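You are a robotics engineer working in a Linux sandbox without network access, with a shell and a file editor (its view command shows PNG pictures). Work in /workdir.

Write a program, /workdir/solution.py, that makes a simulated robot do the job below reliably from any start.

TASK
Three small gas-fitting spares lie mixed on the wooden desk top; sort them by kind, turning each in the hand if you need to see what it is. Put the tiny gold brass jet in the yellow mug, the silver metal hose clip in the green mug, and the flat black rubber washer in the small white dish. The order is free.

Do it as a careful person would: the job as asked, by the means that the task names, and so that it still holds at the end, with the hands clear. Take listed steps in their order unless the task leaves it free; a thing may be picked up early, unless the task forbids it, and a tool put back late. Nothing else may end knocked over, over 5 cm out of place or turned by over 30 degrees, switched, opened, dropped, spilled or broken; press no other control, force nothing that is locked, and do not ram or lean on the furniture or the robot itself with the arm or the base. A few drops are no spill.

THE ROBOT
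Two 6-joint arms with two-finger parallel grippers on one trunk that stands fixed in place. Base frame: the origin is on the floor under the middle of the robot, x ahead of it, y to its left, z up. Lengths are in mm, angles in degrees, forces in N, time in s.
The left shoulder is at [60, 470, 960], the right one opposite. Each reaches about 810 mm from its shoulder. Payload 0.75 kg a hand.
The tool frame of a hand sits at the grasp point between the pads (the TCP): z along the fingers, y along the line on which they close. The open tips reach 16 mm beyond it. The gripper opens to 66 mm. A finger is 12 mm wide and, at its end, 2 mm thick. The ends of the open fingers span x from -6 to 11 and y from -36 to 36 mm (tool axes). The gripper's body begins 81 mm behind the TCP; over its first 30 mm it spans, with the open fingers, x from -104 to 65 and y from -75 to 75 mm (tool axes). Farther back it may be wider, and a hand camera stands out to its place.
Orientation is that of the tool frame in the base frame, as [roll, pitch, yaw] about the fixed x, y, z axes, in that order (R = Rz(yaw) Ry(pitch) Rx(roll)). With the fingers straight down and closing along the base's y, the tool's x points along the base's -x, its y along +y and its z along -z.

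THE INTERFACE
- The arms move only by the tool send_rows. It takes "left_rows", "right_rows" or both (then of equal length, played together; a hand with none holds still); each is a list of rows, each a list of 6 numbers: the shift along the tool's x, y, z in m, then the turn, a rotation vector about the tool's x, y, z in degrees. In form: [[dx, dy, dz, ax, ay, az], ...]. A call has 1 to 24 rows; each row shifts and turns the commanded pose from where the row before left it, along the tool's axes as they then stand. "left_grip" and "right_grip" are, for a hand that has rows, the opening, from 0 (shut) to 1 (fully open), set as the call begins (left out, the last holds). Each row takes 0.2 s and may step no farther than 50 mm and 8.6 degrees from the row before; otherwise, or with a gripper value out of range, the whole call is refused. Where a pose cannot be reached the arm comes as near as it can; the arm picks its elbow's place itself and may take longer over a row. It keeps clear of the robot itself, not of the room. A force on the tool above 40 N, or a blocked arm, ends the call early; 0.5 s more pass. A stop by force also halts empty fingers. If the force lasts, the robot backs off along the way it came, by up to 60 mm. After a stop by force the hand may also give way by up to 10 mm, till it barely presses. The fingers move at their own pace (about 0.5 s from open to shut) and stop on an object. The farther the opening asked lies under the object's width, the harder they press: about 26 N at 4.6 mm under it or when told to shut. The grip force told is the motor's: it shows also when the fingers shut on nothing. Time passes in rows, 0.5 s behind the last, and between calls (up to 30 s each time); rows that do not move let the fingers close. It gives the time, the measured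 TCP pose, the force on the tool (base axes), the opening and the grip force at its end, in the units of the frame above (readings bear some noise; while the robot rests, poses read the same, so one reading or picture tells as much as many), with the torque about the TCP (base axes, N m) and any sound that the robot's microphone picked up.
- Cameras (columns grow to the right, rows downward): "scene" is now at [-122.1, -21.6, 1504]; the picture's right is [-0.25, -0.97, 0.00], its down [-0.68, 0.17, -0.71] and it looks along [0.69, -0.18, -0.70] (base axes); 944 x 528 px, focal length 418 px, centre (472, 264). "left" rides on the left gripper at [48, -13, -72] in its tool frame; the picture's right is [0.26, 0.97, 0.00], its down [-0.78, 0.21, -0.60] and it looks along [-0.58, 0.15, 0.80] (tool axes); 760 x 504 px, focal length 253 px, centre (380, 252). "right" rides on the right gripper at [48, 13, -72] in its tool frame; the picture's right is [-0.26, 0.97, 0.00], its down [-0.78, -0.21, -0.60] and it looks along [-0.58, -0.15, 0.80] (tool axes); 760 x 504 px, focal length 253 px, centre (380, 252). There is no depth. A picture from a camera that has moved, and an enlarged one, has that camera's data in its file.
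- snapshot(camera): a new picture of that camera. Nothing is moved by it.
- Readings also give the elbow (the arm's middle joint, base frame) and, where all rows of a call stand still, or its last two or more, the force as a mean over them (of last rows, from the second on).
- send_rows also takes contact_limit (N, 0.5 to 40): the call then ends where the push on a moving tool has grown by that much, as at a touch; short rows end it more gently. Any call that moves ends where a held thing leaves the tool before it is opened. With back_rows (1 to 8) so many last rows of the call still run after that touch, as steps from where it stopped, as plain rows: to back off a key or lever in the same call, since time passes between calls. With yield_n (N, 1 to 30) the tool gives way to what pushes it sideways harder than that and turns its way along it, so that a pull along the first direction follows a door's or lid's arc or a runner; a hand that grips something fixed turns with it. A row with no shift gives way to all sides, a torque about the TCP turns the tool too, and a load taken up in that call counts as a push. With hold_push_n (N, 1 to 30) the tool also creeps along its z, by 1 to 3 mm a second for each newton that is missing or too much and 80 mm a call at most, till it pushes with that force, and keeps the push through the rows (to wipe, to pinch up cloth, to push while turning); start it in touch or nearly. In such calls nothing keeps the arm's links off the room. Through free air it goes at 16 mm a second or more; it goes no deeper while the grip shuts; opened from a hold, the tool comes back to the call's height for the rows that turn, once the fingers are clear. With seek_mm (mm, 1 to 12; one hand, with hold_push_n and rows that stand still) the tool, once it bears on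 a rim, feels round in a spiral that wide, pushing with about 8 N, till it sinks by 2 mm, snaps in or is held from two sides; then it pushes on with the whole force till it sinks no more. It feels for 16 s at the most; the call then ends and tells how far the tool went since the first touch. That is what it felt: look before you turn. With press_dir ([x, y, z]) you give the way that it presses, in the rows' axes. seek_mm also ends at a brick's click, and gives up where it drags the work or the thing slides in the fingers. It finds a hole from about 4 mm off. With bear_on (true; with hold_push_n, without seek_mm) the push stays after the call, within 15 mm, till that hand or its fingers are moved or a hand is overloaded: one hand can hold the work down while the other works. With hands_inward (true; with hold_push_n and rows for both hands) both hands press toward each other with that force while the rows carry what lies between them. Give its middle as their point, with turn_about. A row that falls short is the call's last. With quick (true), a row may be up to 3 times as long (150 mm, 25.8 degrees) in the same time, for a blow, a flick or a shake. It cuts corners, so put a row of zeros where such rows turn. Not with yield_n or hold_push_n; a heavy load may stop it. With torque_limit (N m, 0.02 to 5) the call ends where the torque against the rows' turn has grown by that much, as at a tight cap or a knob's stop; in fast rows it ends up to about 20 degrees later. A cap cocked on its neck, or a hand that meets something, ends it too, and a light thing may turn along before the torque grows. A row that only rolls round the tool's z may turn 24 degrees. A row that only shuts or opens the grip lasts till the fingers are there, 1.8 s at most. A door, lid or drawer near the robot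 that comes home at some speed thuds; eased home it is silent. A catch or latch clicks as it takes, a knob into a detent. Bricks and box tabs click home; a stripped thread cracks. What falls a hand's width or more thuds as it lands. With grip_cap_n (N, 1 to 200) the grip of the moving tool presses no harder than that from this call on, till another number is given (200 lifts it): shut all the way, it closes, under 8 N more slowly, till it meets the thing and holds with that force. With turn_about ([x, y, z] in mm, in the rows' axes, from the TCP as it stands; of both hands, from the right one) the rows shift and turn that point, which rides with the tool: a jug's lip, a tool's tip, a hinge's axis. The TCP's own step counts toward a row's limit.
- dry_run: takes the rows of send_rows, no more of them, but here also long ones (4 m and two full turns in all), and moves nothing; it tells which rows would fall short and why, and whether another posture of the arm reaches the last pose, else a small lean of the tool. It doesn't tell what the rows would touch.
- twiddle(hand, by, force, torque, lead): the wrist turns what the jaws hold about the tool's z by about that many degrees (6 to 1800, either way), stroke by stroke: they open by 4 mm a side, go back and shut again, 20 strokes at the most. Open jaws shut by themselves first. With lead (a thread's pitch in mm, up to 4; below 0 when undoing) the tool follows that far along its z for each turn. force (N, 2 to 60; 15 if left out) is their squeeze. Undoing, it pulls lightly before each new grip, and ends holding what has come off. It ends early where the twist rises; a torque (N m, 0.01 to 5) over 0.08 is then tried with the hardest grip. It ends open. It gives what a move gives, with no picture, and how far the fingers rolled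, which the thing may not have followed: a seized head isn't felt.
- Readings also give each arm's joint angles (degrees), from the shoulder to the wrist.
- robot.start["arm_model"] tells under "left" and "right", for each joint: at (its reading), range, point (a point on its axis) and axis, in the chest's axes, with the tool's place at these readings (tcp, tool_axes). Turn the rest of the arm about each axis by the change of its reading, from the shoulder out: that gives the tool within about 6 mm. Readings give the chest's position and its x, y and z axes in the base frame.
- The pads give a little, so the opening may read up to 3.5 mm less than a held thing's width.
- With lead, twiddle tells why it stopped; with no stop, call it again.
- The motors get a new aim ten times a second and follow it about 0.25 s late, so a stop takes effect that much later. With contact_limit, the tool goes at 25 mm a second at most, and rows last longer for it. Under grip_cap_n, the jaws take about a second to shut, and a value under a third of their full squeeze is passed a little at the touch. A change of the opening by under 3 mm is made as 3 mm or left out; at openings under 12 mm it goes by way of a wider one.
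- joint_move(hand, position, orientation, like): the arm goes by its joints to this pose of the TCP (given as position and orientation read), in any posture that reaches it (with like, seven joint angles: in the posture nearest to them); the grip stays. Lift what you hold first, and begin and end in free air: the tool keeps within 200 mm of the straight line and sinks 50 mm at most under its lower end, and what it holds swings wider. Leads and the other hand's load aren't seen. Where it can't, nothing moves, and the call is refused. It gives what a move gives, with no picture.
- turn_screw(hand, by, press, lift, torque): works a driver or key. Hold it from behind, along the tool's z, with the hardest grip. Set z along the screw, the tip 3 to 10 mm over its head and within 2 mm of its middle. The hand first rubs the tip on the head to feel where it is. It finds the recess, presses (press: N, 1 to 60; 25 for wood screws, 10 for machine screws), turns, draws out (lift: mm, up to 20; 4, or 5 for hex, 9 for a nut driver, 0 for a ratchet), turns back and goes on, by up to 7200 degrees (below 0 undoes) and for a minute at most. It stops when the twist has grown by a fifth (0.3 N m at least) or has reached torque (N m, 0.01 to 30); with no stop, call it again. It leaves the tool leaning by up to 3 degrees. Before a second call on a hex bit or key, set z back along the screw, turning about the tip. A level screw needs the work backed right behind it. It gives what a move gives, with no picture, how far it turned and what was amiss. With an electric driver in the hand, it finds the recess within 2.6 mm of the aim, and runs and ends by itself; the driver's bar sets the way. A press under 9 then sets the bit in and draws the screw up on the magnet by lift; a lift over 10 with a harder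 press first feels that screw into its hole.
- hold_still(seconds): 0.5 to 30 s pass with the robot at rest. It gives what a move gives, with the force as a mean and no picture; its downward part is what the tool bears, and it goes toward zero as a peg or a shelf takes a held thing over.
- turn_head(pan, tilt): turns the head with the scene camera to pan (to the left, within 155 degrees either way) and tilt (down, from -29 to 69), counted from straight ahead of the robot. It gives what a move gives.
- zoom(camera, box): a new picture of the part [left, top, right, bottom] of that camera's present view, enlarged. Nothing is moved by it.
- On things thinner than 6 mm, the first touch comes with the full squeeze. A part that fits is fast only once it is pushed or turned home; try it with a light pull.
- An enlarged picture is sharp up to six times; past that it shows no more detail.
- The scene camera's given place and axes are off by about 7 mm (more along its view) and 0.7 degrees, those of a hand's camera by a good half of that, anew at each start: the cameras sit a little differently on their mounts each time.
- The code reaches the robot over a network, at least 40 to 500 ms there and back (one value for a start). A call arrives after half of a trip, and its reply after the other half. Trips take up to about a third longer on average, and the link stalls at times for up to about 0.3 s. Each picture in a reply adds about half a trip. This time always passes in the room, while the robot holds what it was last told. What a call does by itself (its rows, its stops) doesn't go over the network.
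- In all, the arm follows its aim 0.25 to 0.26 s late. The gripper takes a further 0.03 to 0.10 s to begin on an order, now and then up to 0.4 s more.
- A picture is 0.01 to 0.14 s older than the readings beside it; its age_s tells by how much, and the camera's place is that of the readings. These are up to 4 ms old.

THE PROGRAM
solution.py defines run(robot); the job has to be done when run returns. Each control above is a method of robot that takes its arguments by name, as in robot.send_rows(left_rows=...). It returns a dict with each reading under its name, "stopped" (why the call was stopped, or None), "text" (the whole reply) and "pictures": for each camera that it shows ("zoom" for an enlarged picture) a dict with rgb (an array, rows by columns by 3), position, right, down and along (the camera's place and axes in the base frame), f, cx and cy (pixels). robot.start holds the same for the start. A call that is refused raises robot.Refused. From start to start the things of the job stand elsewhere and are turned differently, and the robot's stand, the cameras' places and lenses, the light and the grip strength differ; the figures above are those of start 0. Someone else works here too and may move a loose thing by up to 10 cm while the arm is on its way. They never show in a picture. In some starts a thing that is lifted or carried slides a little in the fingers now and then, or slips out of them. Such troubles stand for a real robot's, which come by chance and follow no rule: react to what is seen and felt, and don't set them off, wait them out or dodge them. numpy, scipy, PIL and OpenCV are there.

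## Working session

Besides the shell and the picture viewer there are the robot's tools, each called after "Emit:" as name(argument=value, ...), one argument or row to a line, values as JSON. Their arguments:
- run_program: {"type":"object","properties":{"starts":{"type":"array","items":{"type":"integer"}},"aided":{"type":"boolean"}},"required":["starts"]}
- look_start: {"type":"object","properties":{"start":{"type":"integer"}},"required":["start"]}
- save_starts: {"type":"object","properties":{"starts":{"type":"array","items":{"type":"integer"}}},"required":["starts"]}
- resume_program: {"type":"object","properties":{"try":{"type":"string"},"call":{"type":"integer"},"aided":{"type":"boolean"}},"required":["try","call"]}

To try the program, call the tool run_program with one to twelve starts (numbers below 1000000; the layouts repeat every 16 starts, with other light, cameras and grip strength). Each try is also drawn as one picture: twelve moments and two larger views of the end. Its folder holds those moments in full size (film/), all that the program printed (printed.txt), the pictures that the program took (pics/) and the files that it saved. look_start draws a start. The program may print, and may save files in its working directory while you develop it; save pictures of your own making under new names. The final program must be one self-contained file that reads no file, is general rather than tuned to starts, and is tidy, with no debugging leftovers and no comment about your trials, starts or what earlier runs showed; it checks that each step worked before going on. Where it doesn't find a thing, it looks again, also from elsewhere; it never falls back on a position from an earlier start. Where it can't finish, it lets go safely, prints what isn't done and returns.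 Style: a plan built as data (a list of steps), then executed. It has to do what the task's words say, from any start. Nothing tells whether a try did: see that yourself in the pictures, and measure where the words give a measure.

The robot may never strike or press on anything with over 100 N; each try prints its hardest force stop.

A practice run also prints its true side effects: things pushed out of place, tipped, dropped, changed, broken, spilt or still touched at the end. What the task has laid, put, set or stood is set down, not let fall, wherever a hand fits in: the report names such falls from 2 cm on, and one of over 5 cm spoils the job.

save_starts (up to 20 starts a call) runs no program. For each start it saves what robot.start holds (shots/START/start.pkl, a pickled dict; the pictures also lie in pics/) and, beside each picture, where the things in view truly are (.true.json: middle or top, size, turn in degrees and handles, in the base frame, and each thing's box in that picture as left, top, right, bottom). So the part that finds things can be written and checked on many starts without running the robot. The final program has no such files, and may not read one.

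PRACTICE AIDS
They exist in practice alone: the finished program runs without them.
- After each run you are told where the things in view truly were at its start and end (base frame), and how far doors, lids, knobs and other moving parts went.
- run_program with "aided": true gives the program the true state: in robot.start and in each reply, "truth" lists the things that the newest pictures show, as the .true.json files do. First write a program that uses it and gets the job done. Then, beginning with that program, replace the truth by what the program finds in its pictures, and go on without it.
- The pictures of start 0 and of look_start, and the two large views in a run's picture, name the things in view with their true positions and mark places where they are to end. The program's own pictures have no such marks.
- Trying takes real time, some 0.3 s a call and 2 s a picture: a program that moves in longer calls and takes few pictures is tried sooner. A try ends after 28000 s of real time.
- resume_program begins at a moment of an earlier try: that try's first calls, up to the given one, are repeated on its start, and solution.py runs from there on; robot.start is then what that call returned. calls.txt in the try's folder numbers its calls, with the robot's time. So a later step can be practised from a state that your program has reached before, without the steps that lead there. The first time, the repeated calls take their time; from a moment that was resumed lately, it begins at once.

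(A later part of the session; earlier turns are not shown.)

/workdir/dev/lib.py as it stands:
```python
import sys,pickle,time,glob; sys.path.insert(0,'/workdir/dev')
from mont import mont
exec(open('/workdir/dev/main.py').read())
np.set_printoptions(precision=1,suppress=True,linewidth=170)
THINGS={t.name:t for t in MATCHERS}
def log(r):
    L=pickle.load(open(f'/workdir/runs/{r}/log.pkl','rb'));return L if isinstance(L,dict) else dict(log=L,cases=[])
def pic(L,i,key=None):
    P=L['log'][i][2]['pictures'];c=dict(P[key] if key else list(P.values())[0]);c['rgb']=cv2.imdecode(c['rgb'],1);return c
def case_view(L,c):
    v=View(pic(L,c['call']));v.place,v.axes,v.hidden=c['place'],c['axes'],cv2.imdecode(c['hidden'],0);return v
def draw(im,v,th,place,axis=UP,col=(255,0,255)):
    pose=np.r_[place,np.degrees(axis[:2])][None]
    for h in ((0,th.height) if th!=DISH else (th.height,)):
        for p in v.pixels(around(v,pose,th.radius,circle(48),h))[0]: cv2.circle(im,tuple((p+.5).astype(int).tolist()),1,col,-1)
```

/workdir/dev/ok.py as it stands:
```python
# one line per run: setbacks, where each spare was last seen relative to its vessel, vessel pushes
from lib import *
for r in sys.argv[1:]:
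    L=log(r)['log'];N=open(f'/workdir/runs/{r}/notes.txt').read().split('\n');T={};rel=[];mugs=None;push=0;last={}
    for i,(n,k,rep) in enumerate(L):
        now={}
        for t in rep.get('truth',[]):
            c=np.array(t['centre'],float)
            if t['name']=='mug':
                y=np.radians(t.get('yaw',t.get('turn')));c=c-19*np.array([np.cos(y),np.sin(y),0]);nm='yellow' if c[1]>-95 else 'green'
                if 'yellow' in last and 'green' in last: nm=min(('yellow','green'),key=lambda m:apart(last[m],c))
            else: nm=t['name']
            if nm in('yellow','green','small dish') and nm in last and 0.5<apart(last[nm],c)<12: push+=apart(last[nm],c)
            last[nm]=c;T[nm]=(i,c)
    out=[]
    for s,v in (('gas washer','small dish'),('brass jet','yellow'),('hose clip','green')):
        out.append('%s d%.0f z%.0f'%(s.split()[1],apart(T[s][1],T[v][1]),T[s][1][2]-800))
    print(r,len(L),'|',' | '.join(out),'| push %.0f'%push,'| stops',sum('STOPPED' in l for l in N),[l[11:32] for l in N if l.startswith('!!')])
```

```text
truly, at the start (base frame, mm): brass jet middle [560.0, -105.0, 806.0], turned 92.0 degrees; mug middle [658.0, -40.0, 847.0], turned 0.0 degrees; hose clip middle [561.0, -28.0, 804.0], turned -133.0 degrees; mug middle [648.0, -150.0, 847.0], turned 0.0 degrees; gas washer middle [500.0, 110.0, 801.0], turned 125.0 degrees; small dish middle [589.0, 61.0, 818.0], turned 84.0 degrees; calculator equals key middle [568.0, 202.0, 825.0], slid to -0.0 (shut 0.0, open 3.0); calculator zero key middle [566.0, 231.0, 825.0], slid to -0.0 (shut 0.0, open 3.0); calculator clear key middle [564.0, 259.0, 825.0], slid to -0.0 (shut 0.0, open 3.0); calculator plus key middle [599.0, 175.0, 825.0], slid to -0.0 (shut 0.0, open 3.0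); calculator nine key middle [597.0, 204.0, 825.0], slid to -0.0 (shut 0.0, open 3.0); calculator eight key middle [595.0, 233.0, 825.0], slid to -0.0 (shut 0.0, open 3.0); calculator seven key middle [593.0, 261.0, 825.0], slid to -0.0 (shut 0.0, open 3.0); calculator minus key middle [628.0, 177.0, 825.0], slid to -0.0 (shut 0.0, open 3.0); calculator six key middle [625.0, 206.0, 825.0], slid to -0.0 (shut 0.0, open 3.0)
truly, at the end (base frame, mm): brass jet middle [620.0, -23.0, 813.0], turned -11.0 degrees; mug middle [658.0, -40.0, 847.0], turned 0.0 degrees; hose clip middle [622.0, -152.0, 811.0], turned -150.0 degrees; mug middle [648.0, -150.0, 847.0], turned 0.0 degrees; gas washer middle [590.0, 60.0, 805.0], turned 121.0 degrees; small dish middle [588.0, 62.0, 818.0], turned 83.0 degrees; calculator clear key middle [564.0, 259.0, 825.0], slid to -0.0 (shut 0.0, open 3.0); calculator zero key middle [566.0, 231.0, 825.0], slid to -0.0 (shut 0.0, open 3.0); garlic roll middle [558.0, -491.0, 823.0]; calculator equals key middle [568.0, 202.0, 825.0], slid to -0.0 (shut 0.0, open 3.0); gas receipt middle [580.0, -300.0, 800.0], its own corners [[519.0, -360.0, 800.0], [617.0, -378.0, 800.0], [641.0, -240.0, 800.0], [543.0, -222.0, 800.0]], 100% lying open; calculator seven key middle [593.0, 261.0, 825.0], slid to -0.0 (shut 0.0, open 3.0); calculator eight key middle [595.0, 233.0, 825.0], slid to -0.0 (shut 0.0, open 3.0)
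truly, parts that move: calculator equals key slides from 0 (shut) to 3 (open) mm: -0 at the start, -0 to -0 on the way, -0 at the end; calculator zero key slides from 0 (shut) to 3 (open) mm: -0 at the start, -0 to -0 on the way, -0 at the end; calculator clear key slides from 0 (shut) to 3 (open) mm: -0 at the start, -0 to -0 on the way, -0 at the end; calculator plus key slides from 0 (shut) to 3 (open) mm: -0 at the start, -0 to -0 on the way, -0 at the end; calculator nine key slides from 0 (shut) to 3 (open) mm: -0 at the start, -0 to -0 on the way, -0 at the end; calculator eight key slides from 0 (shut) to 3 (open) mm: -0 at the start, -0 to -0 on the way, -0 at the end; calculator seven key slides from 0 (shut) to 3 (open) mm: -0 at the start, -0 to -0 on the way, -0 at the end; calculator minus key slides from 0 (shut) to 3 (open) mm: -0 at the start, -0 to -0 on the way, -0 at the end
Done: rubber washer into the white dish
Done: brass jet into the yellow mug
Done: hose clip into the green mug
calls 116 pics 35 cpu 18

start 108: the program ran to its end; ended at 166 s after 106 calls; force stops 0; side effects: none; picture: runs/020_start108/film.png
truly, at the start (base frame, mm): brass jet middle [514.0, -132.0, 806.0], turned -138.0 degrees; mug middle [608.0, -40.0, 847.0], turned 0.0 degrees; hose clip middle [451.0, -30.0, 804.0], turned -110.0 degrees; mug middle [636.0, -238.0, 847.0], turned -86.0 degrees; gas washer middle [422.0, 36.0, 801.0], turned 175.0 degrees; small dish middle [498.0, 73.0, 818.0], turned -97.0 degrees; calculator equals key middle [518.0, 201.0, 825.0], slid to -0.0 (shut 0.0, open 3.0); gas receipt middle [530.0, -300.0, 800.0], its own corners [[469.0, -360.0, 800.0], [567.0, -378.0, 800.0], [591.0, -240.0, 800.0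], [493.0, -222.0, 800.0]], 100% lying open; calculator zero key middle [516.0, 230.0, 825.0], slid to -0.0 (shut 0.0, open 3.0); calculator plus key middle [549.0, 175.0, 825.0], slid to -0.0 (shut 0.0, open 3.0); calculator nine key middle [547.0, 204.0, 825.0], slid to -0.0 (shut 0.0, open 3.0); calculator clear key middle [514.0, 259.0, 825.0], slid to -0.0 (shut 0.0, open 3.0); calculator eight key middle [545.0, 232.0, 825.0], slid to -0.0 (shut 0.0, open 3.0); calculator minus key middle [578.0, 177.0, 825.0], slid to -0.0 (shut 0.0, open 3.0); calculator six key middle [576.0, 206.0, 825.0], slid to -0.0 (shut 0.0, open 3.0); calculator seven key middle [543.0, 261.0, 825.0], slid to -0.0 (shut 0.0, open 3.0)
truly, at the end (base frame, mm): mug middle [608.0, -40.0, 847.0], turned 0.0 degrees; hose clip middle [642.0, -215.0, 811.0], turned -138.0 degrees; mug middle [636.0, -238.0, 847.0], turned -86.0 degrees; gas washer middle [498.0, 74.0, 805.0], turned 120.0 degrees; small dish middle [498.0, 73.0, 818.0], turned -97.0 degrees; calculator clear key middle [514.0, 259.0, 825.0], slid to -0.0 (shut 0.0, open 3.0); calculator zero key middle [516.0, 230.0, 825.0], slid to -0.0 (shut 0.0, open 3.0); calculator equals key middle [518.0, 201.0, 825.0], slid to -0.0 (shut 0.0, open 3.0); calculator seven key middle [543.0, 261.0, 825.0], slid to -0.0 (shut 0.0, open 3.0); garlic roll middle [508.0, -491.0, 823.0]; gas receipt middle [530.0, -300.0, 800.0], its own corners [[469.0, -360.0, 800.0], [567.0, -378.0, 800.0], [591.0, -240.0, 800.0], [493.0, -222.0, 800.0]], 100% lying open; calculator eight key middle [545.0, 232.0, 825.0], slid to -0.0 (shut 0.0, open 3.0); calculator nine key middle [547.0, 204.0, 825.0], slid to -0.0 (shut 0.0, open 3.0); calculator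 four key middle [571.0, 263.0, 825.0], slid to -0.0 (shut 0.0, open 3.0); calculator five key middle [574.0, 234.0, 825.0], slid to -0.0 (shut 0.0, open 3.0); calculator plus key middle [549.0, 175.0, 825.0], slid to -0.0 (shut 0.0, open 3.0)
truly, parts that move: calculator equals key slides from 0 (shut) to 3 (open) mm: -0 at the start, -0 to -0 on the way, -0 at the end; calculator zero key slides from 0 (shut) to 3 (open) mm: -0 at the start, -0 to -0 on the way, -0 at the end; calculator plus key slides from 0 (shut) to 3 (open) mm: -0 at the start, -0 to -0 on the way, -0 at the end; calculator nine key slides from 0 (shut) to 3 (open) mm: -0 at the start, -0 to -0 on the way, -0 at the end; calculator clear key slides from 0 (shut) to 3 (open) mm: -0 at the start, -0 to -0 on the way, -0 at the end; calculator eight key slides from 0 (shut) to 3 (open) mm: -0 at the start, -0 to -0 on the way, -0 at the end; calculator minus key slides from 0 (shut) to 3 (open) mm: -0 at the start, -0 to -0 on the way, -0 at the end; calculator six key slides from 0 (shut) to 3 (open) mm: -0 at the start, -0 to -0 on the way, -0 at the end
Done: rubber washer into the white dish
Done: brass jet into the yellow mug
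Done: hose clip into the green mug
calls 106 pics 34 cpu 18

start 109: the program ran to its end; ended at 183 s after 110 calls; force stops 0; side effects: none; picture: runs/020_start109/film.png
truly, at the start (base frame, mm): brass jet middle [501.0, -128.0, 806.0], turned -25.0 degrees; mug middle [608.0, -40.0, 847.0], turned 0.0 degrees; hose clip middle [430.0, -64.0, 804.0], turned 113.0 degrees; mug middle [598.0, -150.0, 847.0], turned 0.0 degrees; gas washer middle [519.0, -27.0, 801.0], turned 92.0 degrees; small dish middle [498.0, 70.0, 818.0], turned -168.0 degrees; calculator equals key middle [518.0, 202.0, 825.0], slid to -0.0 (shut 0.0, open 3.0); calculator zero key middle [516.0, 231.0, 825.0], slid to -0.0 (shut 0.0, open 3.0); calculator plus key middle [549.0, 175.0, 825.0], slid to -0.0 (shut 0.0, open 3.0); calculator clear key middle [514.0, 259.0, 825.0], slid to -0.0 (shut 0.0, open 3.0); calculator nine key middle [547.0, 204.0, 825.0], slid to -0.0 (shut 0.0, open 3.0); gas receipt middle [530.0, -300.0, 800.0], its own corners [[469.0, -360.0, 800.0], [567.0, -378.0, 800.0], [591.0, -240.0, 800.0], [493.0, -222.0, 800.0]], 100% lying open; calculator eight key middle [545.0, 233.0, 825.0], slid to -0.0 (shut 0.0, open 3.0); calculator seven key middle [543.0, 261.0, 825.0], slid to -0.0 (shut 0.0, open 3.0); calculator minus key middle [578.0, 177.0, 825.0], slid to -0.0 (shut 0.0, open 3.0); calculator six key middle [575.0, 206.0, 825.0], slid to -0.0 (shut 0.0, open 3.0)
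truly, at the end (base frame, mm): mug middle [608.0, -40.0, 847.0], turned 0.0 degrees; hose clip middle [590.0, -143.0, 811.0], turned 91.0 degrees; mug middle [598.0, -150.0, 847.0], turned 0.0 degrees; gas washer middle [491.0, 64.0, 805.0], turned 122.0 degrees; small dish middle [492.0, 65.0, 818.0], turned -169.0 degrees; calculator clear key middle [514.0, 259.0, 825.0], slid to -0.0 (shut 0.0, open 3.0); calculator zero key middle [516.0, 231.0, 825.0], slid to -0.0 (shut 0.0, open 3.0); calculator equals key middle [518.0, 202.0, 825.0], slid to -0.0 (shut 0.0, open 3.0); calculator seven key middle [543.0, 261.0, 825.0], slid to -0.0 (shut 0.0, open 3.0); calculator eight key middle [545.0, 233.0, 825.0], slid to -0.0 (shut 0.0, open 3.0); garlic roll middle [508.0, -491.0, 823.0]; gas receipt middle [530.0, -300.0, 800.0], its own corners [[469.0, -360.0, 800.0], [567.0, -378.0, 800.0], [591.0, -240.0, 800.0], [493.0, -222.0, 800.0]], 100% lying open; calculator nine key middle [547.0, 204.0, 825.0], slid to -0.0 (shut 0.0, open 3.0); calculator four key middle [571.0, 264.0, 825.0], slid to -0.0 (shut 0.0, open 3.0); calculator five key middle [573.0, 235.0, 825.0], slid to -0.0 (shut 0.0, open 3.0); calculator plus key middle [549.0, 175.0, 825.0], slid to -0.0 (shut 0.0, open 3.0)
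truly, parts that move: calculator equals key slides from 0 (shut) to 3 (open) mm: -0 at the start, -0 to -0 on the way, -0 at the end; calculator zero key slides from 0 (shut) to 3 (open) mm: -0 at the start, -0 to -0 on the way, -0 at the end; calculator plus key slides from 0 (shut) to 3 (open) mm: -0 at the start, -0 to -0 on the way, -0 at the end; calculator clear key slides from 0 (shut) to 3 (open) mm: -0 at the start, -0 to -0 on the way, -0 at the end; calculator nine key slides from 0 (shut) to 3 (open) mm: -0 at the start, -0 to -0 on the way, -0 at the end; calculator eight key slides from 0 (shut) to 3 (open) mm: -0 at the start, -0 to -0 on the way, -0 at the end; calculator seven key slides from 0 (shut) to 3 (open) mm: -0 at the start, -0 to -0 on the way, -0 at the end; calculator minus key slides from 0 (shut) to 3 (open) mm: -0 at the start, -0 to -0 on the way, -0 at the end
Done: rubber washer into the white dish
Done: brass jet into the yellow mug
Done: hose clip into the green mug
calls 110 pics 34 cpu 18

start 110: the program ran to its end; ended at 170 s after 111 calls; force stops 0; side effects: none; picture: runs/020_start110/film.png
truly, at the start (base frame, mm): brass jet middle [464.0, -103.0, 806.0], turned 64.0 degrees; mug middle [623.0, -51.0, 847.0], turned -6.0 degrees; hose clip middle [533.0, -132.0, 804.0], turned -40.0 degrees; mug middle [648.0, -150.0, 847.0], turned 0.0 degrees; gas washer middle [507.0, 86.0, 801.0], turned -162.0 degrees; small dish middle [593.0, 67.0, 818.0], turned 72.0 degrees; calculator equals key middle [568.0, 201.0, 825.0], slid to -0.0 (shut 0.0, open 3.0); calculator zero key middle [566.0, 230.0, 825.0], slid to -0.0 (shut 0.0, open 3.0); gas receipt middle [580.0, -300.0, 800.0], its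 own corners [[519.0, -360.0, 800.0], [617.0, -378.0, 800.0], [641.0, -240.0, 800.0], [543.0, -222.0, 800.0]], 100% lying open; calculator plus key middle [599.0, 175.0, 825.0], slid to -0.0 (shut 0.0, open 3.0); calculator clear key middle [564.0, 259.0, 825.0], slid to -0.0 (shut 0.0, open 3.0); calculator nine key middle [597.0, 204.0, 825.0], slid to -0.0 (shut 0.0, open 3.0); calculator eight key middle [595.0, 232.0, 825.0], slid to -0.0 (shut 0.0, open 3.0); calculator seven key middle [593.0, 261.0, 825.0], slid to -0.0 (shut 0.0, open 3.0); calculator minus key middle [628.0, 177.0, 825.0], slid to -0.0 (shut 0.0, open 3.0)
truly, at the end (base frame, mm): mug middle [623.0, -51.0, 847.0], turned -6.0 degrees; hose clip middle [641.0, -145.0, 811.0], turned -41.0 degrees; mug middle [648.0, -150.0, 847.0], turned 0.0 degrees; gas washer middle [591.0, 72.0, 805.0], turned -155.0 degrees; small dish middle [590.0, 70.0, 818.0], turned 68.0 degrees; calculator clear key middle [564.0, 259.0, 825.0], slid to -0.0 (shut 0.0, open 3.0); calculator zero key middle [566.0, 230.0, 825.0], slid to -0.0 (shut 0.0, open 3.0); calculator equals key middle [568.0, 201.0, 825.0], slid to -0.0 (shut 0.0, open 3.0); garlic roll middle [558.0, -491.0, 823.0]; gas receipt middle [580.0, -300.0, 800.0], its own corners [[519.0, -360.0, 800.0], [617.0, -378.0, 800.0], [641.0, -240.0, 800.0], [543.0, -222.0, 800.0]], 100% lying open; calculator seven key middle [593.0, 261.0, 825.0], slid to -0.0 (shut 0.0, open 3.0); calculator eight key middle [595.0, 232.0, 825.0], slid to -0.0 (shut 0.0, open 3.0)
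truly, parts that move: calculator equals key slides from 0 (shut) to 3 (open) mm: -0 at the start, -0 to -0 on the way, -0 at the end; calculator zero key slides from 0 (shut) to 3 (open) mm: -0 at the start, -0 to -0 on the way, -0 at the end; calculator plus key slides from 0 (shut) to 3 (open) mm: -0 at the start, -0 to -0 on the way, -0 at the end; calculator clear key slides from 0 (shut) to 3 (open) mm: -0 at the start, -0 to -0 on the way, -0 at the end; calculator nine key slides from 0 (shut) to 3 (open) mm: -0 at the start, -0 to -0 on the way, -0 at the end; calculator eight key slides from 0 (shut) to 3 (open) mm: -0 at the start, -0 to -0 on the way, -0 at the end; calculator seven key slides from 0 (shut) to 3 (open) mm: -0 at the start, -0 to -0 on the way, -0 at the end; calculator minus key slides from 0 (shut) to 3 (open) mm: -0 at the start, -0 to -0 on the way, -0 at the end
Done: rubber washer into the white dish
Done: brass jet into the yellow mug
Done: hose clip into the green mug
calls 111 pics 34 cpu 18

start 111: the program ran to its end; ended at 158 s after 107 calls; force stops 0; side effects: none; picture: runs/020_start111/film.png
truly, at the start (base frame, mm): brass jet middle [516.0, -231.0, 806.0], turned 132.0 degrees; mug middle [575.0, -93.0, 847.0], turned -4.0 degrees; hose clip middle [467.0, -246.0, 804.0], turned -41.0 degrees; mug middle [598.0, -200.0, 847.0], turned 0.0 degrees; gas washer middle [473.0, -76.0, 801.0], turned 75.0 degrees; small dish middle [545.0, 7.0, 818.0], turned 178.0 degrees; gas receipt middle [530.0, -350.0, 800.0], its own corners [[469.0, -410.0, 800.0], [567.0, -428.0, 800.0], [591.0, -290.0, 800.0], [493.0, -272.0, 800.0]], 100% lying open; calculator equals key middle [518.0, 151.0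, 825.0], slid to -0.0 (shut 0.0, open 3.0); calculator zero key middle [516.0, 180.0, 825.0], slid to -0.0 (shut 0.0, open 3.0); calculator plus key middle [549.0, 125.0, 825.0], slid to -0.0 (shut 0.0, open 3.0); calculator nine key middle [547.0, 154.0, 825.0], slid to -0.0 (shut 0.0, open 3.0); calculator clear key middle [514.0, 209.0, 825.0], slid to -0.0 (shut 0.0, open 3.0); calculator eight key middle [545.0, 182.0, 825.0], slid to -0.0 (shut 0.0, open 3.0); garlic roll middle [508.0, -541.0, 823.0]; calculator minus key middle [578.0, 127.0, 825.0], slid to -0.0 (shut 0.0, open 3.0); calculator six key middle [576.0, 156.0, 825.0], slid to -0.0 (shut 0.0, open 3.0)
truly, at the end (base frame, mm): mug middle [575.0, -93.0, 847.0], turned -4.0 degrees; hose clip middle [590.0, -197.0, 811.0], turned 5.0 degrees; mug middle [598.0, -200.0, 847.0], turned 0.0 degrees; gas washer middle [554.0, 10.0, 805.0], turned 101.0 degrees; small dish middle [545.0, 7.0, 818.0], turned 178.0 degrees; calculator clear key middle [514.0, 209.0, 825.0], slid to -0.0 (shut 0.0, open 3.0); calculator zero key middle [516.0, 180.0, 825.0], slid to -0.0 (shut 0.0, open 3.0); calculator seven key middle [543.0, 211.0, 825.0], slid to -0.0 (shut 0.0, open 3.0); gas receipt middle [530.0, -350.0, 800.0], its own corners [[469.0, -410.0, 800.0], [567.0, -428.0, 800.0], [591.0, -290.0, 800.0], [493.0, -272.0, 800.0]], 100% lying open; calculator equals key middle [518.0, 151.0, 825.0], slid to -0.0 (shut 0.0, open 3.0); calculator eight key middle [545.0, 182.0, 825.0], slid to -0.0 (shut 0.0, open 3.0); calculator four key middle [571.0, 213.0, 825.0], slid to -0.0 (shut 0.0, open 3.0); garlic roll middle [508.0, -541.0, 823.0]; calculator nine key middle [547.0, 154.0, 825.0], slid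 to -0.0 (shut 0.0, open 3.0); calculator five key middle [573.0, 184.0, 825.0], slid to -0.0 (shut 0.0, open 3.0); calculator plus key middle [549.0, 125.0, 825.0], slid to -0.0 (shut 0.0, open 3.0)
truly, parts that move: calculator equals key slides from 0 (shut) to 3 (open) mm: -0 at the start, -0 to -0 on the way, -0 at the end; calculator zero key slides from 0 (shut) to 3 (open) mm: -0 at the start, -0 to -0 on the way, -0 at the end; calculator plus key slides from 0 (shut) to 3 (open) mm: -0 at the start, -0 to -0 on the way, -0 at the end; calculator nine key slides from 0 (shut) to 3 (open) mm: -0 at the start, -0 to -0 on the way, -0 at the end; calculator clear key slides from 0 (shut) to 3 (open) mm: -0 at the start, -0 to -0 on the way, -0 at the end; calculator eight key slides from 0 (shut) to 3 (open) mm: -0 at the start, -0 to -0 on the way, -0 at the end; calculator minus key slides from 0 (shut) to 3 (open) mm: -0 at the start, -0 to -0 on the way, -0 at the end; calculator six key slides from 0 (shut) to 3 (open) mm: -0 at the start, -0 to -0 on the way, -0 at the end
Done: rubber washer into the white dish
Done: brass jet into the yellow mug
Done: hose clip into the green mug
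calls 107 pics 34 cpu 18

start 112: the program ran to its end; ended at 160 s after 106 calls; force stops 0; side effects: none; picture: runs/020_start112/film.png
truly, at the start (base frame, mm): brass jet middle [421.0, -99.0, 806.0], turned 18.0 degrees; mug middle [608.0, -40.0, 847.0], turned 0.0 degrees; hose clip middle [421.0, -176.0, 804.0], turned 116.0 degrees; mug middle [569.0, -158.0, 847.0], turned 91.0 degrees; gas washer middle [418.0, 3.0, 801.0], turned 108.0 degrees; small dish middle [518.0, 68.0, 818.0], turned 84.0 degrees; calculator equals key middle [518.0, 202.0, 825.0], slid to -0.0 (shut 0.0, open 3.0); calculator zero key middle [516.0, 231.0, 825.0], slid to -0.0 (shut 0.0, open 3.0); gas receipt middle [530.0, -300.0, 800.0], its own corners [[469.0, -360.0, 800.0], [567.0, -378.0, 800.0], [591.0, -240.0, 800.0], [493.0, -222.0, 800.0]], 100% lying open; calculator plus key middle [549.0, 175.0, 825.0], slid to -0.0 (shut 0.0, open 3.0); calculator clear key middle [514.0, 259.0, 825.0], slid to -0.0 (shut 0.0, open 3.0); calculator nine key middle [547.0, 204.0, 825.0], slid to -0.0 (shut 0.0, open 3.0); calculator eight key middle [545.0, 233.0, 825.0], slid to -0.0 (shut 0.0, open 3.0); calculator minus key middle [578.0, 177.0, 825.0], slid to -0.0 (shut 0.0, open 3.0); calculator seven key middle [543.0, 261.0, 825.0], slid to -0.0 (shut 0.0, open 3.0); calculator six key middle [575.0, 206.0, 825.0], slid to -0.0 (shut 0.0, open 3.0)
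truly, at the end (base frame, mm): brass jet middle [571.0, -48.0, 812.0], turned -60.0 degrees; mug middle [608.0, -40.0, 847.0], turned 0.0 degrees; hose clip middle [582.0, -168.0, 811.0], turned 99.0 degrees; mug middle [569.0, -158.0, 847.0], turned 92.0 degrees; gas washer middle [517.0, 67.0, 805.0], turned 113.0 degrees; small dish middle [518.0, 68.0, 818.0], turned 84.0 degrees; calculator clear key middle [514.0, 259.0, 825.0], slid to -0.0 (shut 0.0, open 3.0); calculator zero key middle [516.0, 231.0, 825.0], slid to -0.0 (shut 0.0, open 3.0); garlic roll middle [508.0, -491.0, 823.0]; gas receipt middle [530.0, -300.0, 800.0], its own corners [[469.0, -360.0, 800.0], [567.0, -378.0, 800.0], [591.0, -240.0, 800.0], [493.0, -222.0, 800.0]], 100% lying open; calculator equals key middle [518.0, 202.0, 825.0], slid to -0.0 (shut 0.0, open 3.0); calculator seven key middle [543.0, 261.0, 825.0], slid to -0.0 (shut 0.0, open 3.0); calculator eight key middle [545.0, 233.0, 825.0], slid to -0.0 (shut 0.0, open 3.0); calculator nine key middle [547.0, 204.0, 825.0], slid to -0.0 (shut 0.0, open 3.0); calculator four key middle [571.0, 264.0, 825.0], slid to -0.0 (shut 0.0, open 3.0); calculator five key middle [573.0, 235.0, 825.0], slid to -0.0 (shut 0.0, open 3.0)
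truly, parts that move: calculator equals key slides from 0 (shut) to 3 (open) mm: -0 at the start, -0 to -0 on the way, -0 at the end; calculator zero key slides from 0 (shut) to 3 (open) mm: -0 at the start, -0 to -0 on the way, -0 at the end; calculator plus key slides from 0 (shut) to 3 (open) mm: -0 at the start, -0 to -0 on the way, -0 at the end; calculator clear key slides from 0 (shut) to 3 (open) mm: -0 at the start, -0 to -0 on the way, -0 at the end; calculator nine key slides from 0 (shut) to 3 (open) mm: -0 at the start, -0 to -0 on the way, -0 at the end; calculator eight key slides from 0 (shut) to 3 (open) mm: -0 at the start, -0 to -0 on the way, -0 at the end; calculator minus key slides from 0 (shut) to 3 (open) mm: -0 at the start, -0 to -0 on the way, -0 at the end; calculator seven key slides from 0 (shut) to 3 (open) mm: -0 at the start, -0 to -0 on the way, -0 at the end
Done: rubber washer into the white dish
Done: brass jet into the yellow mug
Done: hose clip into the green mug
calls 106 pics 34 cpu 19
```

```bash
cd /workdir; ls; wc -l src/*; cat build.sh; ls -d 0*; cd dev; python3 ok.py 020_start101 020_start102 020_start105 2>&1 | tail -20
```

```text
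build.sh
dev
pics
runs
shots
solution.py
src
src_v1
start0
  100 src/a_head.py
  281 src/b_vision.py
   57 src/c_hand.py
  261 src/d_arm.py
  174 src/e_desk.py
  333 src/f_job.py
 1206 total
#!/bin/sh
cd /workdir; cat src/*.py > dev/main.py
if [ "$1" = final ]; then cp dev/main.py solution.py; else cat dev/main.py dev/wrap.py > solution.py; fi
python3 -c "import ast;ast.parse(open('/workdir/solution.py').read())"
020_start101 108 | washer d0 z5 | jet d11 z12 | clip d11 z11 | push 1 | stops 0 []
020_start102 645 | washer d127 z1 | jet d7 z12 | clip d15 z11 | push 0 | stops 0 ['the white dish is not', 'the white dish is not', 'the white dish is not', 'the white dish is not', 'the white dish is not', 'the white dish is not', 'the white dish is not', 'the white dish is not', 'the white dish is not']
020_start105 216 | washer d2 z5 | jet d20 z14 | clip d20 z11 | push 0 | stops 0 ['the hand camera does ', 'it was put down for t', 'the fingers did not c']ls: cannot access '0*': No such file or directory
```

```bash
cd /workdir; cat src/a_head.py src/b_vision.py
```

```text
"""Sort three gas-fitting spares: washer to the dish, jet to the yellow mug, clip to the green mug.

The head camera maps the desk. The hand cameras then measure each thing relative to the fingertips,
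because the arm's own readings are too coarse for parts this small. Lengths are in mm, angles in degrees.
"""
from collections import namedtuple
from functools import partial
from itertools import product

import cv2
import numpy as np
from scipy.optimize import least_squares
from scipy.spatial.transform import Rotation, Slerp

# radius, height: outer size. edge: half the width over which its outline is compared.
# sure: the least match at which it counts as seen.
Thing = namedtuple('Thing', 'name radius height edge sure')
WASHER = Thing('rubber washer', 10.8, 3.0, 1.5, 0.6)
JET = Thing('brass jet', 7.0, 13.0, 2.0, 0.45)
CLIP = Thing('hose clip', 9.5, 8.0, 1.5, 0.47)
DISH = Thing('white dish', 46.2, 35.5, 2.0, 0.55)
YELLOW_MUG = Thing('yellow mug', 39.2, 95.0, 2.0, 0.42)
GREEN_MUG = Thing('green mug', 39.2, 95.0, 2.0, 0.42)
MUGS = (YELLOW_MUG, GREEN_MUG)
VESSELS = (DISH,) + MUGS
HOMES = {WASHER: DISH, JET: YELLOW_MUG, CLIP: GREEN_MUG}

DESK_HEIGHT = 800.0
WORK_AREA = np.array([[330.0, -380.0], [740.0, 290.0]])
DISH_FLOOR = 5.5
RIM_WIDTH = 4.0
CLUTTER_HEIGHT = 32.0
CARRY_HEIGHT = 48.0    # fingertips at this height over the desk pass over the dish
SAFE_HEIGHT = 122.0    # fingertips at this height over the desk pass over the mugs
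GREATEST_NUDGE = 14.0  # how far the hand may shift a vessel to get at a spare
ATTEMPTS = 9
# Heights and distances from the vessel's axis.
MUG_PROFILE = np.array([[2.5, 35.0], [12.0, 37.5], [95.0, 39.2]])
PROFILES = {DISH: np.array([[0.0, 28.0], [15.0, 38.0], [35.5, 46.2]]), YELLOW_MUG: MUG_PROFILE, GREEN_MUG: MUG_PROFILE}
HANDLE = np.array([[82, 50], [82, 57], [79, 63], [74, 68], [62, 72], [48, 72], [32, 66], [21, 59], [14, 50]], float)
UP = np.array([0.0, 0.0, 1.0])


class Setback(Exception):
    """A step did not work; the desk has to be looked at anew."""


class Stop(Setback):
    """The robot ended a move early."""


# ---------------------------------------------------------------- geometry

def unit(vectors):
    return vectors / (np.linalg.norm(vectors, axis=-1, keepdims=True) + 1e-9)


def apart(a, b):
    """Horizontal distance between places."""
    return np.linalg.norm(np.asarray(a)[..., :2] - np.asarray(b)[..., :2], axis=-1)


def heading(azimuth):
    angle = np.radians(azimuth)
    return np.stack([np.cos(angle), np.sin(angle), np.zeros_like(angle)], -1)


def rotation(vector):
    return cv2.Rodrigues(np.radians(np.asarray(vector, float)))[0]


def rotation_vector(matrix):
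    return Rotation.from_matrix(matrix).as_rotvec(degrees=True)


def grid(low, high, step, z):
    x, y = np.meshgrid(np.arange(low[0], high[0], step), np.arange(low[1], high[1], step), indexing='ij')
    return np.dstack([x, y, np.full_like(x, z)])


def ramp(values, low, high):
    return np.clip((values - low) / (high - low), 0, 1)


def maximise(score, start, spread, rounds=10, count=240):
    """Cross-entropy search. score rates a whole array of trials at once."""
    random = np.random.default_rng(0)
    mean = best = np.array(start, float)
    root = np.diag(spread)
    for _ in range(rounds):
        trials = mean + random.standard_normal((count, len(mean))) @ root
        trials[0] = best
        values = score(trials)
        elite = trials[np.argsort(-values)[:count // 8]]
        steps = elite - mean
        root = np.linalg.cholesky(steps.T @ steps / len(steps) + 1e-8 * np.eye(len(mean))).T
        best, mean = elite[0], elite.mean(0)
    return best, float(values.max())


# ---------------------------------------------------------------- seeing

class View:
    """A picture with its camera. Samples that fall outside it or on the fingers are NaN."""

    def __init__(self, picture):
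        self.place = np.array(picture['position'], float)
        self.axes = np.array([picture['right'], picture['down'], picture['along']], float)
        self.focal = float(picture['f'])
        self.centre = np.array([picture['cx'], picture['cy']], float) - 0.5
        self.rgb = np.asarray(picture['rgb'], np.float32)[..., :3]
        self.hidden = np.zeros(self.rgb.shape[:2], np.uint8)
        red, green, blue = cv2.split(np.log(cv2.blur(self.rgb, (5, 5))[::4, ::4] + 8))
        warm, gold = red - green, green - blue
        wood = (warm > 0.08) & (warm < 0.45) & (gold > 0.15) & (gold < 0.65)
        self.wood_tint = (np.median(warm[wood]), np.median(gold[wood])) if wood.mean() > 0.05 else (0.2, 0.33)

    def pixels(self, points):
        local = (points - self.place) @ self.axes.T
        depth = np.maximum(local[..., 2:], 1e-3)
        return np.clip(local[..., :2] / depth * self.focal + self.centre, -2e4, 2e4)

    def scale(self, points):
        """Pixels per mm at these points."""
        return self.focal / np.maximum((points - self.place) @ self.axes[2], 20)

    def hide(self, points, margin):
        hull = cv2.convexHull(self.pixels(points).astype(np.int32))
        cv2.fillConvexPoly(self.hidden, hull, 1)
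        cv2.polylines(self.hidden, [hull], True, 1, max(1, int(2 * margin * self.scale(points[0]))))

    def colours(self, blur):
        """Log colours, with their red-green and green-blue differences counted from those of the wood."""
        light = np.log(cv2.GaussianBlur(self.rgb, (0, 0), max(blur, 0.5)) + 8)
        light[self.hidden > 0] = np.nan
        red, green, blue = cv2.split(light)
        return light, red - green - float(self.wood_tint[0]), green - blue - float(self.wood_tint[1])

    def sample(self, image, pixels):
        flat = pixels.reshape(len(pixels), -1, 2).astype(np.float32)
        values = cv2.remap(image, flat, None, cv2.INTER_LINEAR, borderValue=(np.nan,) * 4)
        return values.reshape(pixels.shape[:-1] + image.shape[2:])

    def outline(self, curves):
        """Pixels of curves that run anticlockwise as seen, and the outward direction at each."""
        pixels = self.pixels(curves).astype(np.float32)
        return pixels, unit(np.gradient(pixels, axis=1)[..., ::-1] * np.float32([-1, 1]))

    def across(self, image, curves, offsets):
        """For each offset, samples that far outside the curves."""
        pixels, outward = self.outline(curves)
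        outward *= self.scale(curves)[..., None]
        return [self.sample(image, pixels + np.float32(offset) * outward) for offset in offsets]


def woodiness(warm, gold):
    return ramp(warm, -0.12, -0.06) * ramp(warm, 0.5, 0.35) * ramp(gold, -0.22, -0.14) * ramp(gold, 0.45, 0.3)


def mug_colour(mug, warm, gold):
    chroma = gold - warm
    green = ramp(-warm - 0.3 * chroma, -0.05, 0.05)
    return ramp(chroma, 0.1, 0.45) * (green if mug == GREEN_MUG else 1 - green)


def seen_mean(values, least=0.6):
    """Mean over what is in view; it counts for less where under this share is."""
    seen = np.isfinite(values)
    return np.where(seen, values, 0).sum(1) / np.maximum(seen.sum(1), least * values.shape[1])


def cylinder(place, radius, height):
    ring = place + radius * heading(np.arange(0, 360, 15.0))
    return np.vstack([ring, ring + UP * height])


def around(view, poses, radius, angle, height):
    """Points round upright things. A pose is the foot's middle and two tilts; angle 0 faces the camera."""
    foot = poses[:, None, :3]
    tilt = np.radians(poses[:, None, 3:5])
    axis = unit(np.concatenate([tilt, np.ones_like(tilt[..., :1])], -1))
    side = unit(np.cross(axis, view.place - foot))
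    front = np.cross(side, axis)
    parts = (radius * np.cos(angle), radius * np.sin(angle), height + 0 * angle)
    return foot + sum(part[..., None] * way for part, way in zip(parts, (front, side, axis)))


def circle(count):
    return (np.arange(count) + 0.5) * 2 * np.pi / count


def rim_steps(view, vessel, blue, poses, edge):
    """A glazed rim holds more blue than the wood or paint outside it."""
    rim = around(view, poses, vessel.radius, circle(40), vessel.height)
    inner, outer = view.across(blue, rim, (-edge, edge))
    return np.tanh((inner - outer) / 0.4)


def match_mug(view, mug, edge, scale):
    light, warm, gold = view.colours(0.35 * edge * scale)
    colour, blue = mug_colour(mug, warm, gold), np.log(np.exp(light[..., 2]) + 33)
    arc, rise = np.linspace(-0.9, 0.9, 12), np.linspace(12, mug.height - 8, 10)

    def wall(poses, angle, height):
        return around(view, poses, np.interp(height, *MUG_PROFILE.T), angle, height)

    def score(poses):
        limb = np.arccos(np.minimum(mug.radius / apart(poses, view.place), 0.9))[:, None]
        steps = []
        for angle, height in ((limb * arc, MUG_PROFILE[0, 0]), (limb + 0 * rise, rise), (-limb + 0 * rise, rise[::-1])):
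            inner, outer = view.across(colour, wall(poses, angle, height), (-edge, edge))
            steps.append(np.tanh((inner - outer) / 0.5))
        rim, sides = seen_mean(rim_steps(view, mug, blue, poses, edge)), seen_mean(np.hstack(steps), 0.5)
        outline = np.sqrt(np.maximum(rim, 0) * np.maximum(sides, 0))
        body = wall(poses, limb * np.tile([-0.7, 0, 0.7], len(rise)), np.repeat(rise, 3))
        return outline * ramp(seen_mean(view.sample(colour, view.pixels(body)), 0.3), 0.1, 0.7)
    return score


def match_dish(view, dish, edge, scale):
    light, warm, gold = view.colours(0.35 * edge * scale)
    blue = light[..., 2].copy()
    white = ramp(warm, -0.05, -0.11) * ramp(warm, -0.4, -0.3) * ramp(gold, 0.1, -0.05)
    paint = sum(mug_colour(mug, warm, gold) for mug in MUGS)

    def score(poses):
        inside = view.pixels(around(view, poses, dish.radius * np.tile([0.4, 0.8], 12), circle(24), dish.height))
        below = view.pixels(around(view, poses, dish.radius, np.linspace(-0.8, 0.8, 7), dish.height / 3))
        return (seen_mean(rim_steps(view, dish, blue, poses, edge))
                * ramp(seen_mean(view.sample(white, inside), 0.4), 0.2, 0.8)
                * ramp(seen_mean(view.sample(paint, below), 0.1), 0.8, 0.5))
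    return score


def match_washer(view, washer, edge, scale):
    red = view.colours(0.35 * edge * scale)[0][..., 0].copy()
    angle, usual = circle(36), np.nanmedian(red[::8, ::8])
    height = np.where(np.cos(angle) > 0.1, 0, washer.height)

    def lying(poses):
        inner, outer = view.across(red, around(view, poses, washer.radius, angle, height), (-edge, edge))
        face = view.sample(red, view.pixels(around(view, poses, 8.0, circle(8), washer.height)))
        hole = view.sample(red, view.pixels(poses[:, None, :3] + UP * washer.height / 2))
        outline = seen_mean(np.tanh((outer - inner) / 0.7), 0.75)
        black = ramp(seen_mean(outer, 0.01) - seen_mean(face, 0.01), 0.5, 0.95)
        return outline * black * (0.5 + 0.5 * ramp(seen_mean(hole - face), 0.0, 0.3))

    def ring(middle, radius, across, up):
        spokes = np.cos(circle(10))[:, None] * across + np.sin(circle(10))[:, None] * up
        return view.sample(red, view.pixels(middle + radius * spokes))

    def standing(poses):
        """After a fall it may stand on its rim, facing any way."""
        middle = poses[:, None, :3] + UP * washer.radius
        side = unit(np.cross(middle - view.place, UP))
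        beyond = ring(middle, 1.35 * washer.radius, side, unit(np.cross(side, middle - view.place)))
        ends = view.sample(red, view.pixels(middle + np.outer([-8, 8], UP))).max(1, keepdims=True)
        values = seen_mean(ramp(beyond - ends, 0.3, 0.6) * ramp(beyond - usual, -1.1, -0.6), 0.8) ** 4
        likely = values > 0.2
        if likely.any():
            ground = seen_mean(beyond[likely], 0.01)[:, None]
            faces = [np.hstack([ring(middle[likely], radius, way, UP) for radius in (6.3, 9.5)])
                     for way in heading(np.arange(0, 180, 12.0))]
            values[likely] *= np.max([seen_mean(np.tanh((ground - face) / 0.6), 0.8) for face in faces], 0) ** 3
        return np.where(likely, 0.85 * values, 0)

    return lambda poses: np.maximum(lying(poses), standing(poses))


def match_jet(view, jet, edge, scale):
    """A lone patch of brass on the wood; yellow plastic is told from it by being brighter than its ground."""
    light, warm, gold = view.colours(0.35 * edge * scale)
    brass = ramp(gold, 0.1, 0.45) * ramp(warm, -0.3, -0.15)
    wood, red = woodiness(warm, gold), light[..., 0].copy()
    spokes = np.stack([np.cos(circle(16)), np.sin(circle(16))], -1)

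    def score(poses):
        middle = poses[:, None, :3] + UP * 0.41 * jet.height
        pixel, size = view.pixels(middle), view.scale(middle)[..., None] * jet.radius

        def ring(image, part):
            return view.sample(image, pixel + spokes * size * part)

        body = sum(seen_mean(ring(brass, part)) for part in (0.25, 0.55, 0.8, 1.05)) / 4
        alone = ramp(np.nan_to_num(ring(brass, 1.8), nan=0.6).mean(1), 0.6, 0.15)
        dull = ramp(seen_mean(ring(red, 0.7), 0.01) - seen_mean(ring(red, 1.8), 0.01), 0.65, 0.3)
        return body * alone * dull * ramp(seen_mean(ring(wood, 2.4), 0.3), 0.15, 0.7)
    return score


def match_clip(view, clip, edge, scale):
    """Polished metal takes any colour, so only the direction of its edges is compared."""
    light, warm, gold = view.colours(0.25 * scale)
    down, right = np.gradient(light * scale, axis=(0, 1))
    tensor = np.dstack([part.sum(-1) for part in (right ** 2 - down ** 2, 2 * right * down, right ** 2 + down ** 2)])
    tensor = cv2.GaussianBlur(tensor, (0, 0), max(0.4 * edge * scale, 0.4))
    grain = tensor[..., :2] / (tensor[..., 2:] + 0.07 ** 2)
    plain_wood = woodiness(warm, gold) * ramp(np.linalg.norm(grain, axis=-1), 0.8, 0.4)

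    def agreement(poses, angle, height):
        pixels, outward = view.outline(around(view, poses, clip.radius, angle, height))
        x, y = outward[..., 0], outward[..., 1]
        return (view.sample(grain, pixels) * np.stack([x * x - y * y, 2 * x * y], -1)).sum(-1)

    def score(poses):
        rim, foot = agreement(poses, circle(24), clip.height), agreement(poses, np.linspace(-1.2, 1.2, 9), 0)
        ring = 0.8 * seen_mean(np.minimum(rim, 3 * rim - 0.4), 0.85) + 0.2 * seen_mean(foot)
        beyond = view.pixels(around(view, poses, 2.2 * clip.radius, circle(12), 3.0))
        return ring * ramp(seen_mean(view.sample(plain_wood, beyond), 0.3), 0.1, 0.5)
    return score


MATCHERS = {DISH: match_dish, YELLOW_MUG: match_mug, GREEN_MUG: match_mug,
            WASHER: match_washer, JET: match_jet, CLIP: match_clip}
Sighting = namedtuple('Sighting', 'place axis match')


def matcher(view, thing, near, edge):
    """A function that rates poses of the thing; a wider edge forgives more."""
    return MATCHERS[thing](view, thing, edge, float(view.scale(near)))


def search(view, thing, places, step):
    """The best match for a thing that stands on or between these places, which lie a step apart."""
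    pixels = view.pixels(places + UP * thing.height / 2)
    size = view.scale(places)[:, None] * thing.radius
    places = places[((pixels > -size) & (pixels < view.hidden.shape[::-1] + size) & (size > 5)).all(1)]
    if not len(places):
        return Sighting(None, UP, 0.0)
    near = np.median(places, 0)
    coarse, fine = matcher(view, thing, near, max(step, thing.edge)), matcher(view, thing, near, thing.edge)
    poses = np.hstack([places, np.zeros((len(places), 2))])
    values = np.hstack([coarse(poses[first:first + 4000]) for first in range(0, len(poses), 4000)])
    found = []
    for _ in range(4):
        start = poses[np.argmax(values)]
        values[apart(poses, start) < thing.radius] = -1
        shift, match = maximise(lambda shifts: fine(start + np.pad(shifts, ((0, 0), (0, 3)))),
                                [0, 0], [step, step], rounds=5, count=64)
        found.append(Sighting(start[:3] + [*shift, 0], UP, match))
    return max(found, key=lambda sighting: sighting.match)


def measure(view, thing, place, tilt=4.0):
    """Fit distance and tilt as well, from the thing's known size and shape."""
    ray = unit(place - view.place)
    pose, size = np.r_[place, 0, 0], thing.radius / 40
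    for edge, spread in ((2.0, 1.0), (0.6, 0.3)):
        score = matcher(view, thing, place, thing.edge * edge)

        def poses(trials):
            return pose + trials[:, :5] + trials[:, 5:] * np.r_[ray, 0, 0]

        def rate(trials):
            trial = poses(trials)
            return score(trial) - 0.01 * (trial[:, 3:] ** 2).sum(1) / tilt ** 2

        best, _ = maximise(rate, np.zeros(6), spread * np.array([3 * size] * 3 + [tilt / 2] * 2 + [10]), rounds=14)
        pose = poses(best[None])[0]
    match = float(matcher(view, thing, place, thing.edge)(pose[None])[0])
    return Sighting(pose[:3], unit(np.r_[np.radians(pose[3:]), 1]), match)


def handle_direction(view, mug, place):
    """The way in which the handle points, judged by its colour beside the body and its edges in front of it."""
    ways, scale = heading(np.arange(0, 360, 6.0)), view.scale(place)
    body = np.zeros(view.hidden.shape, np.float32)
    rims = np.vstack([place + ways * (radius + 1) + UP * height for height, radius in MUG_PROFILE])
    cv2.fillConvexPoly(body, cv2.convexHull(view.pixels(rims).astype(np.int32)), 1)
    light, warm, gold = view.colours(0.7)
    colour = np.nan_to_num(mug_colour(mug, warm, gold))
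    wall = cv2.erode(((colour > 0.5) * body).astype(np.uint8), np.ones((int(3 * scale) | 1,) * 2, np.uint8))
    edges = ramp(np.nan_to_num(np.abs(np.gradient(light[..., 1], axis=1))) * scale, 0.04, 0.12) * wall
    loops = place + ways[:, None] * HANDLE[:, 1:] + UP * HANDLE[:, :1]
    beside = view.sample((colour - 0.3) * (1 - body), view.pixels(loops))
    flanks = [view.sample(cv2.dilate(edges, np.ones((3, 3))), view.pixels(loops + np.cross(ways, UP)[:, None] * side))
              for side in (-6.5, 6.5)]
    facing = ways @ (view.place - place) > 0
    return ways[np.argmax(np.nansum(beside + facing[:, None] * (sum(flanks) / 2 - 0.15), 1))]
```

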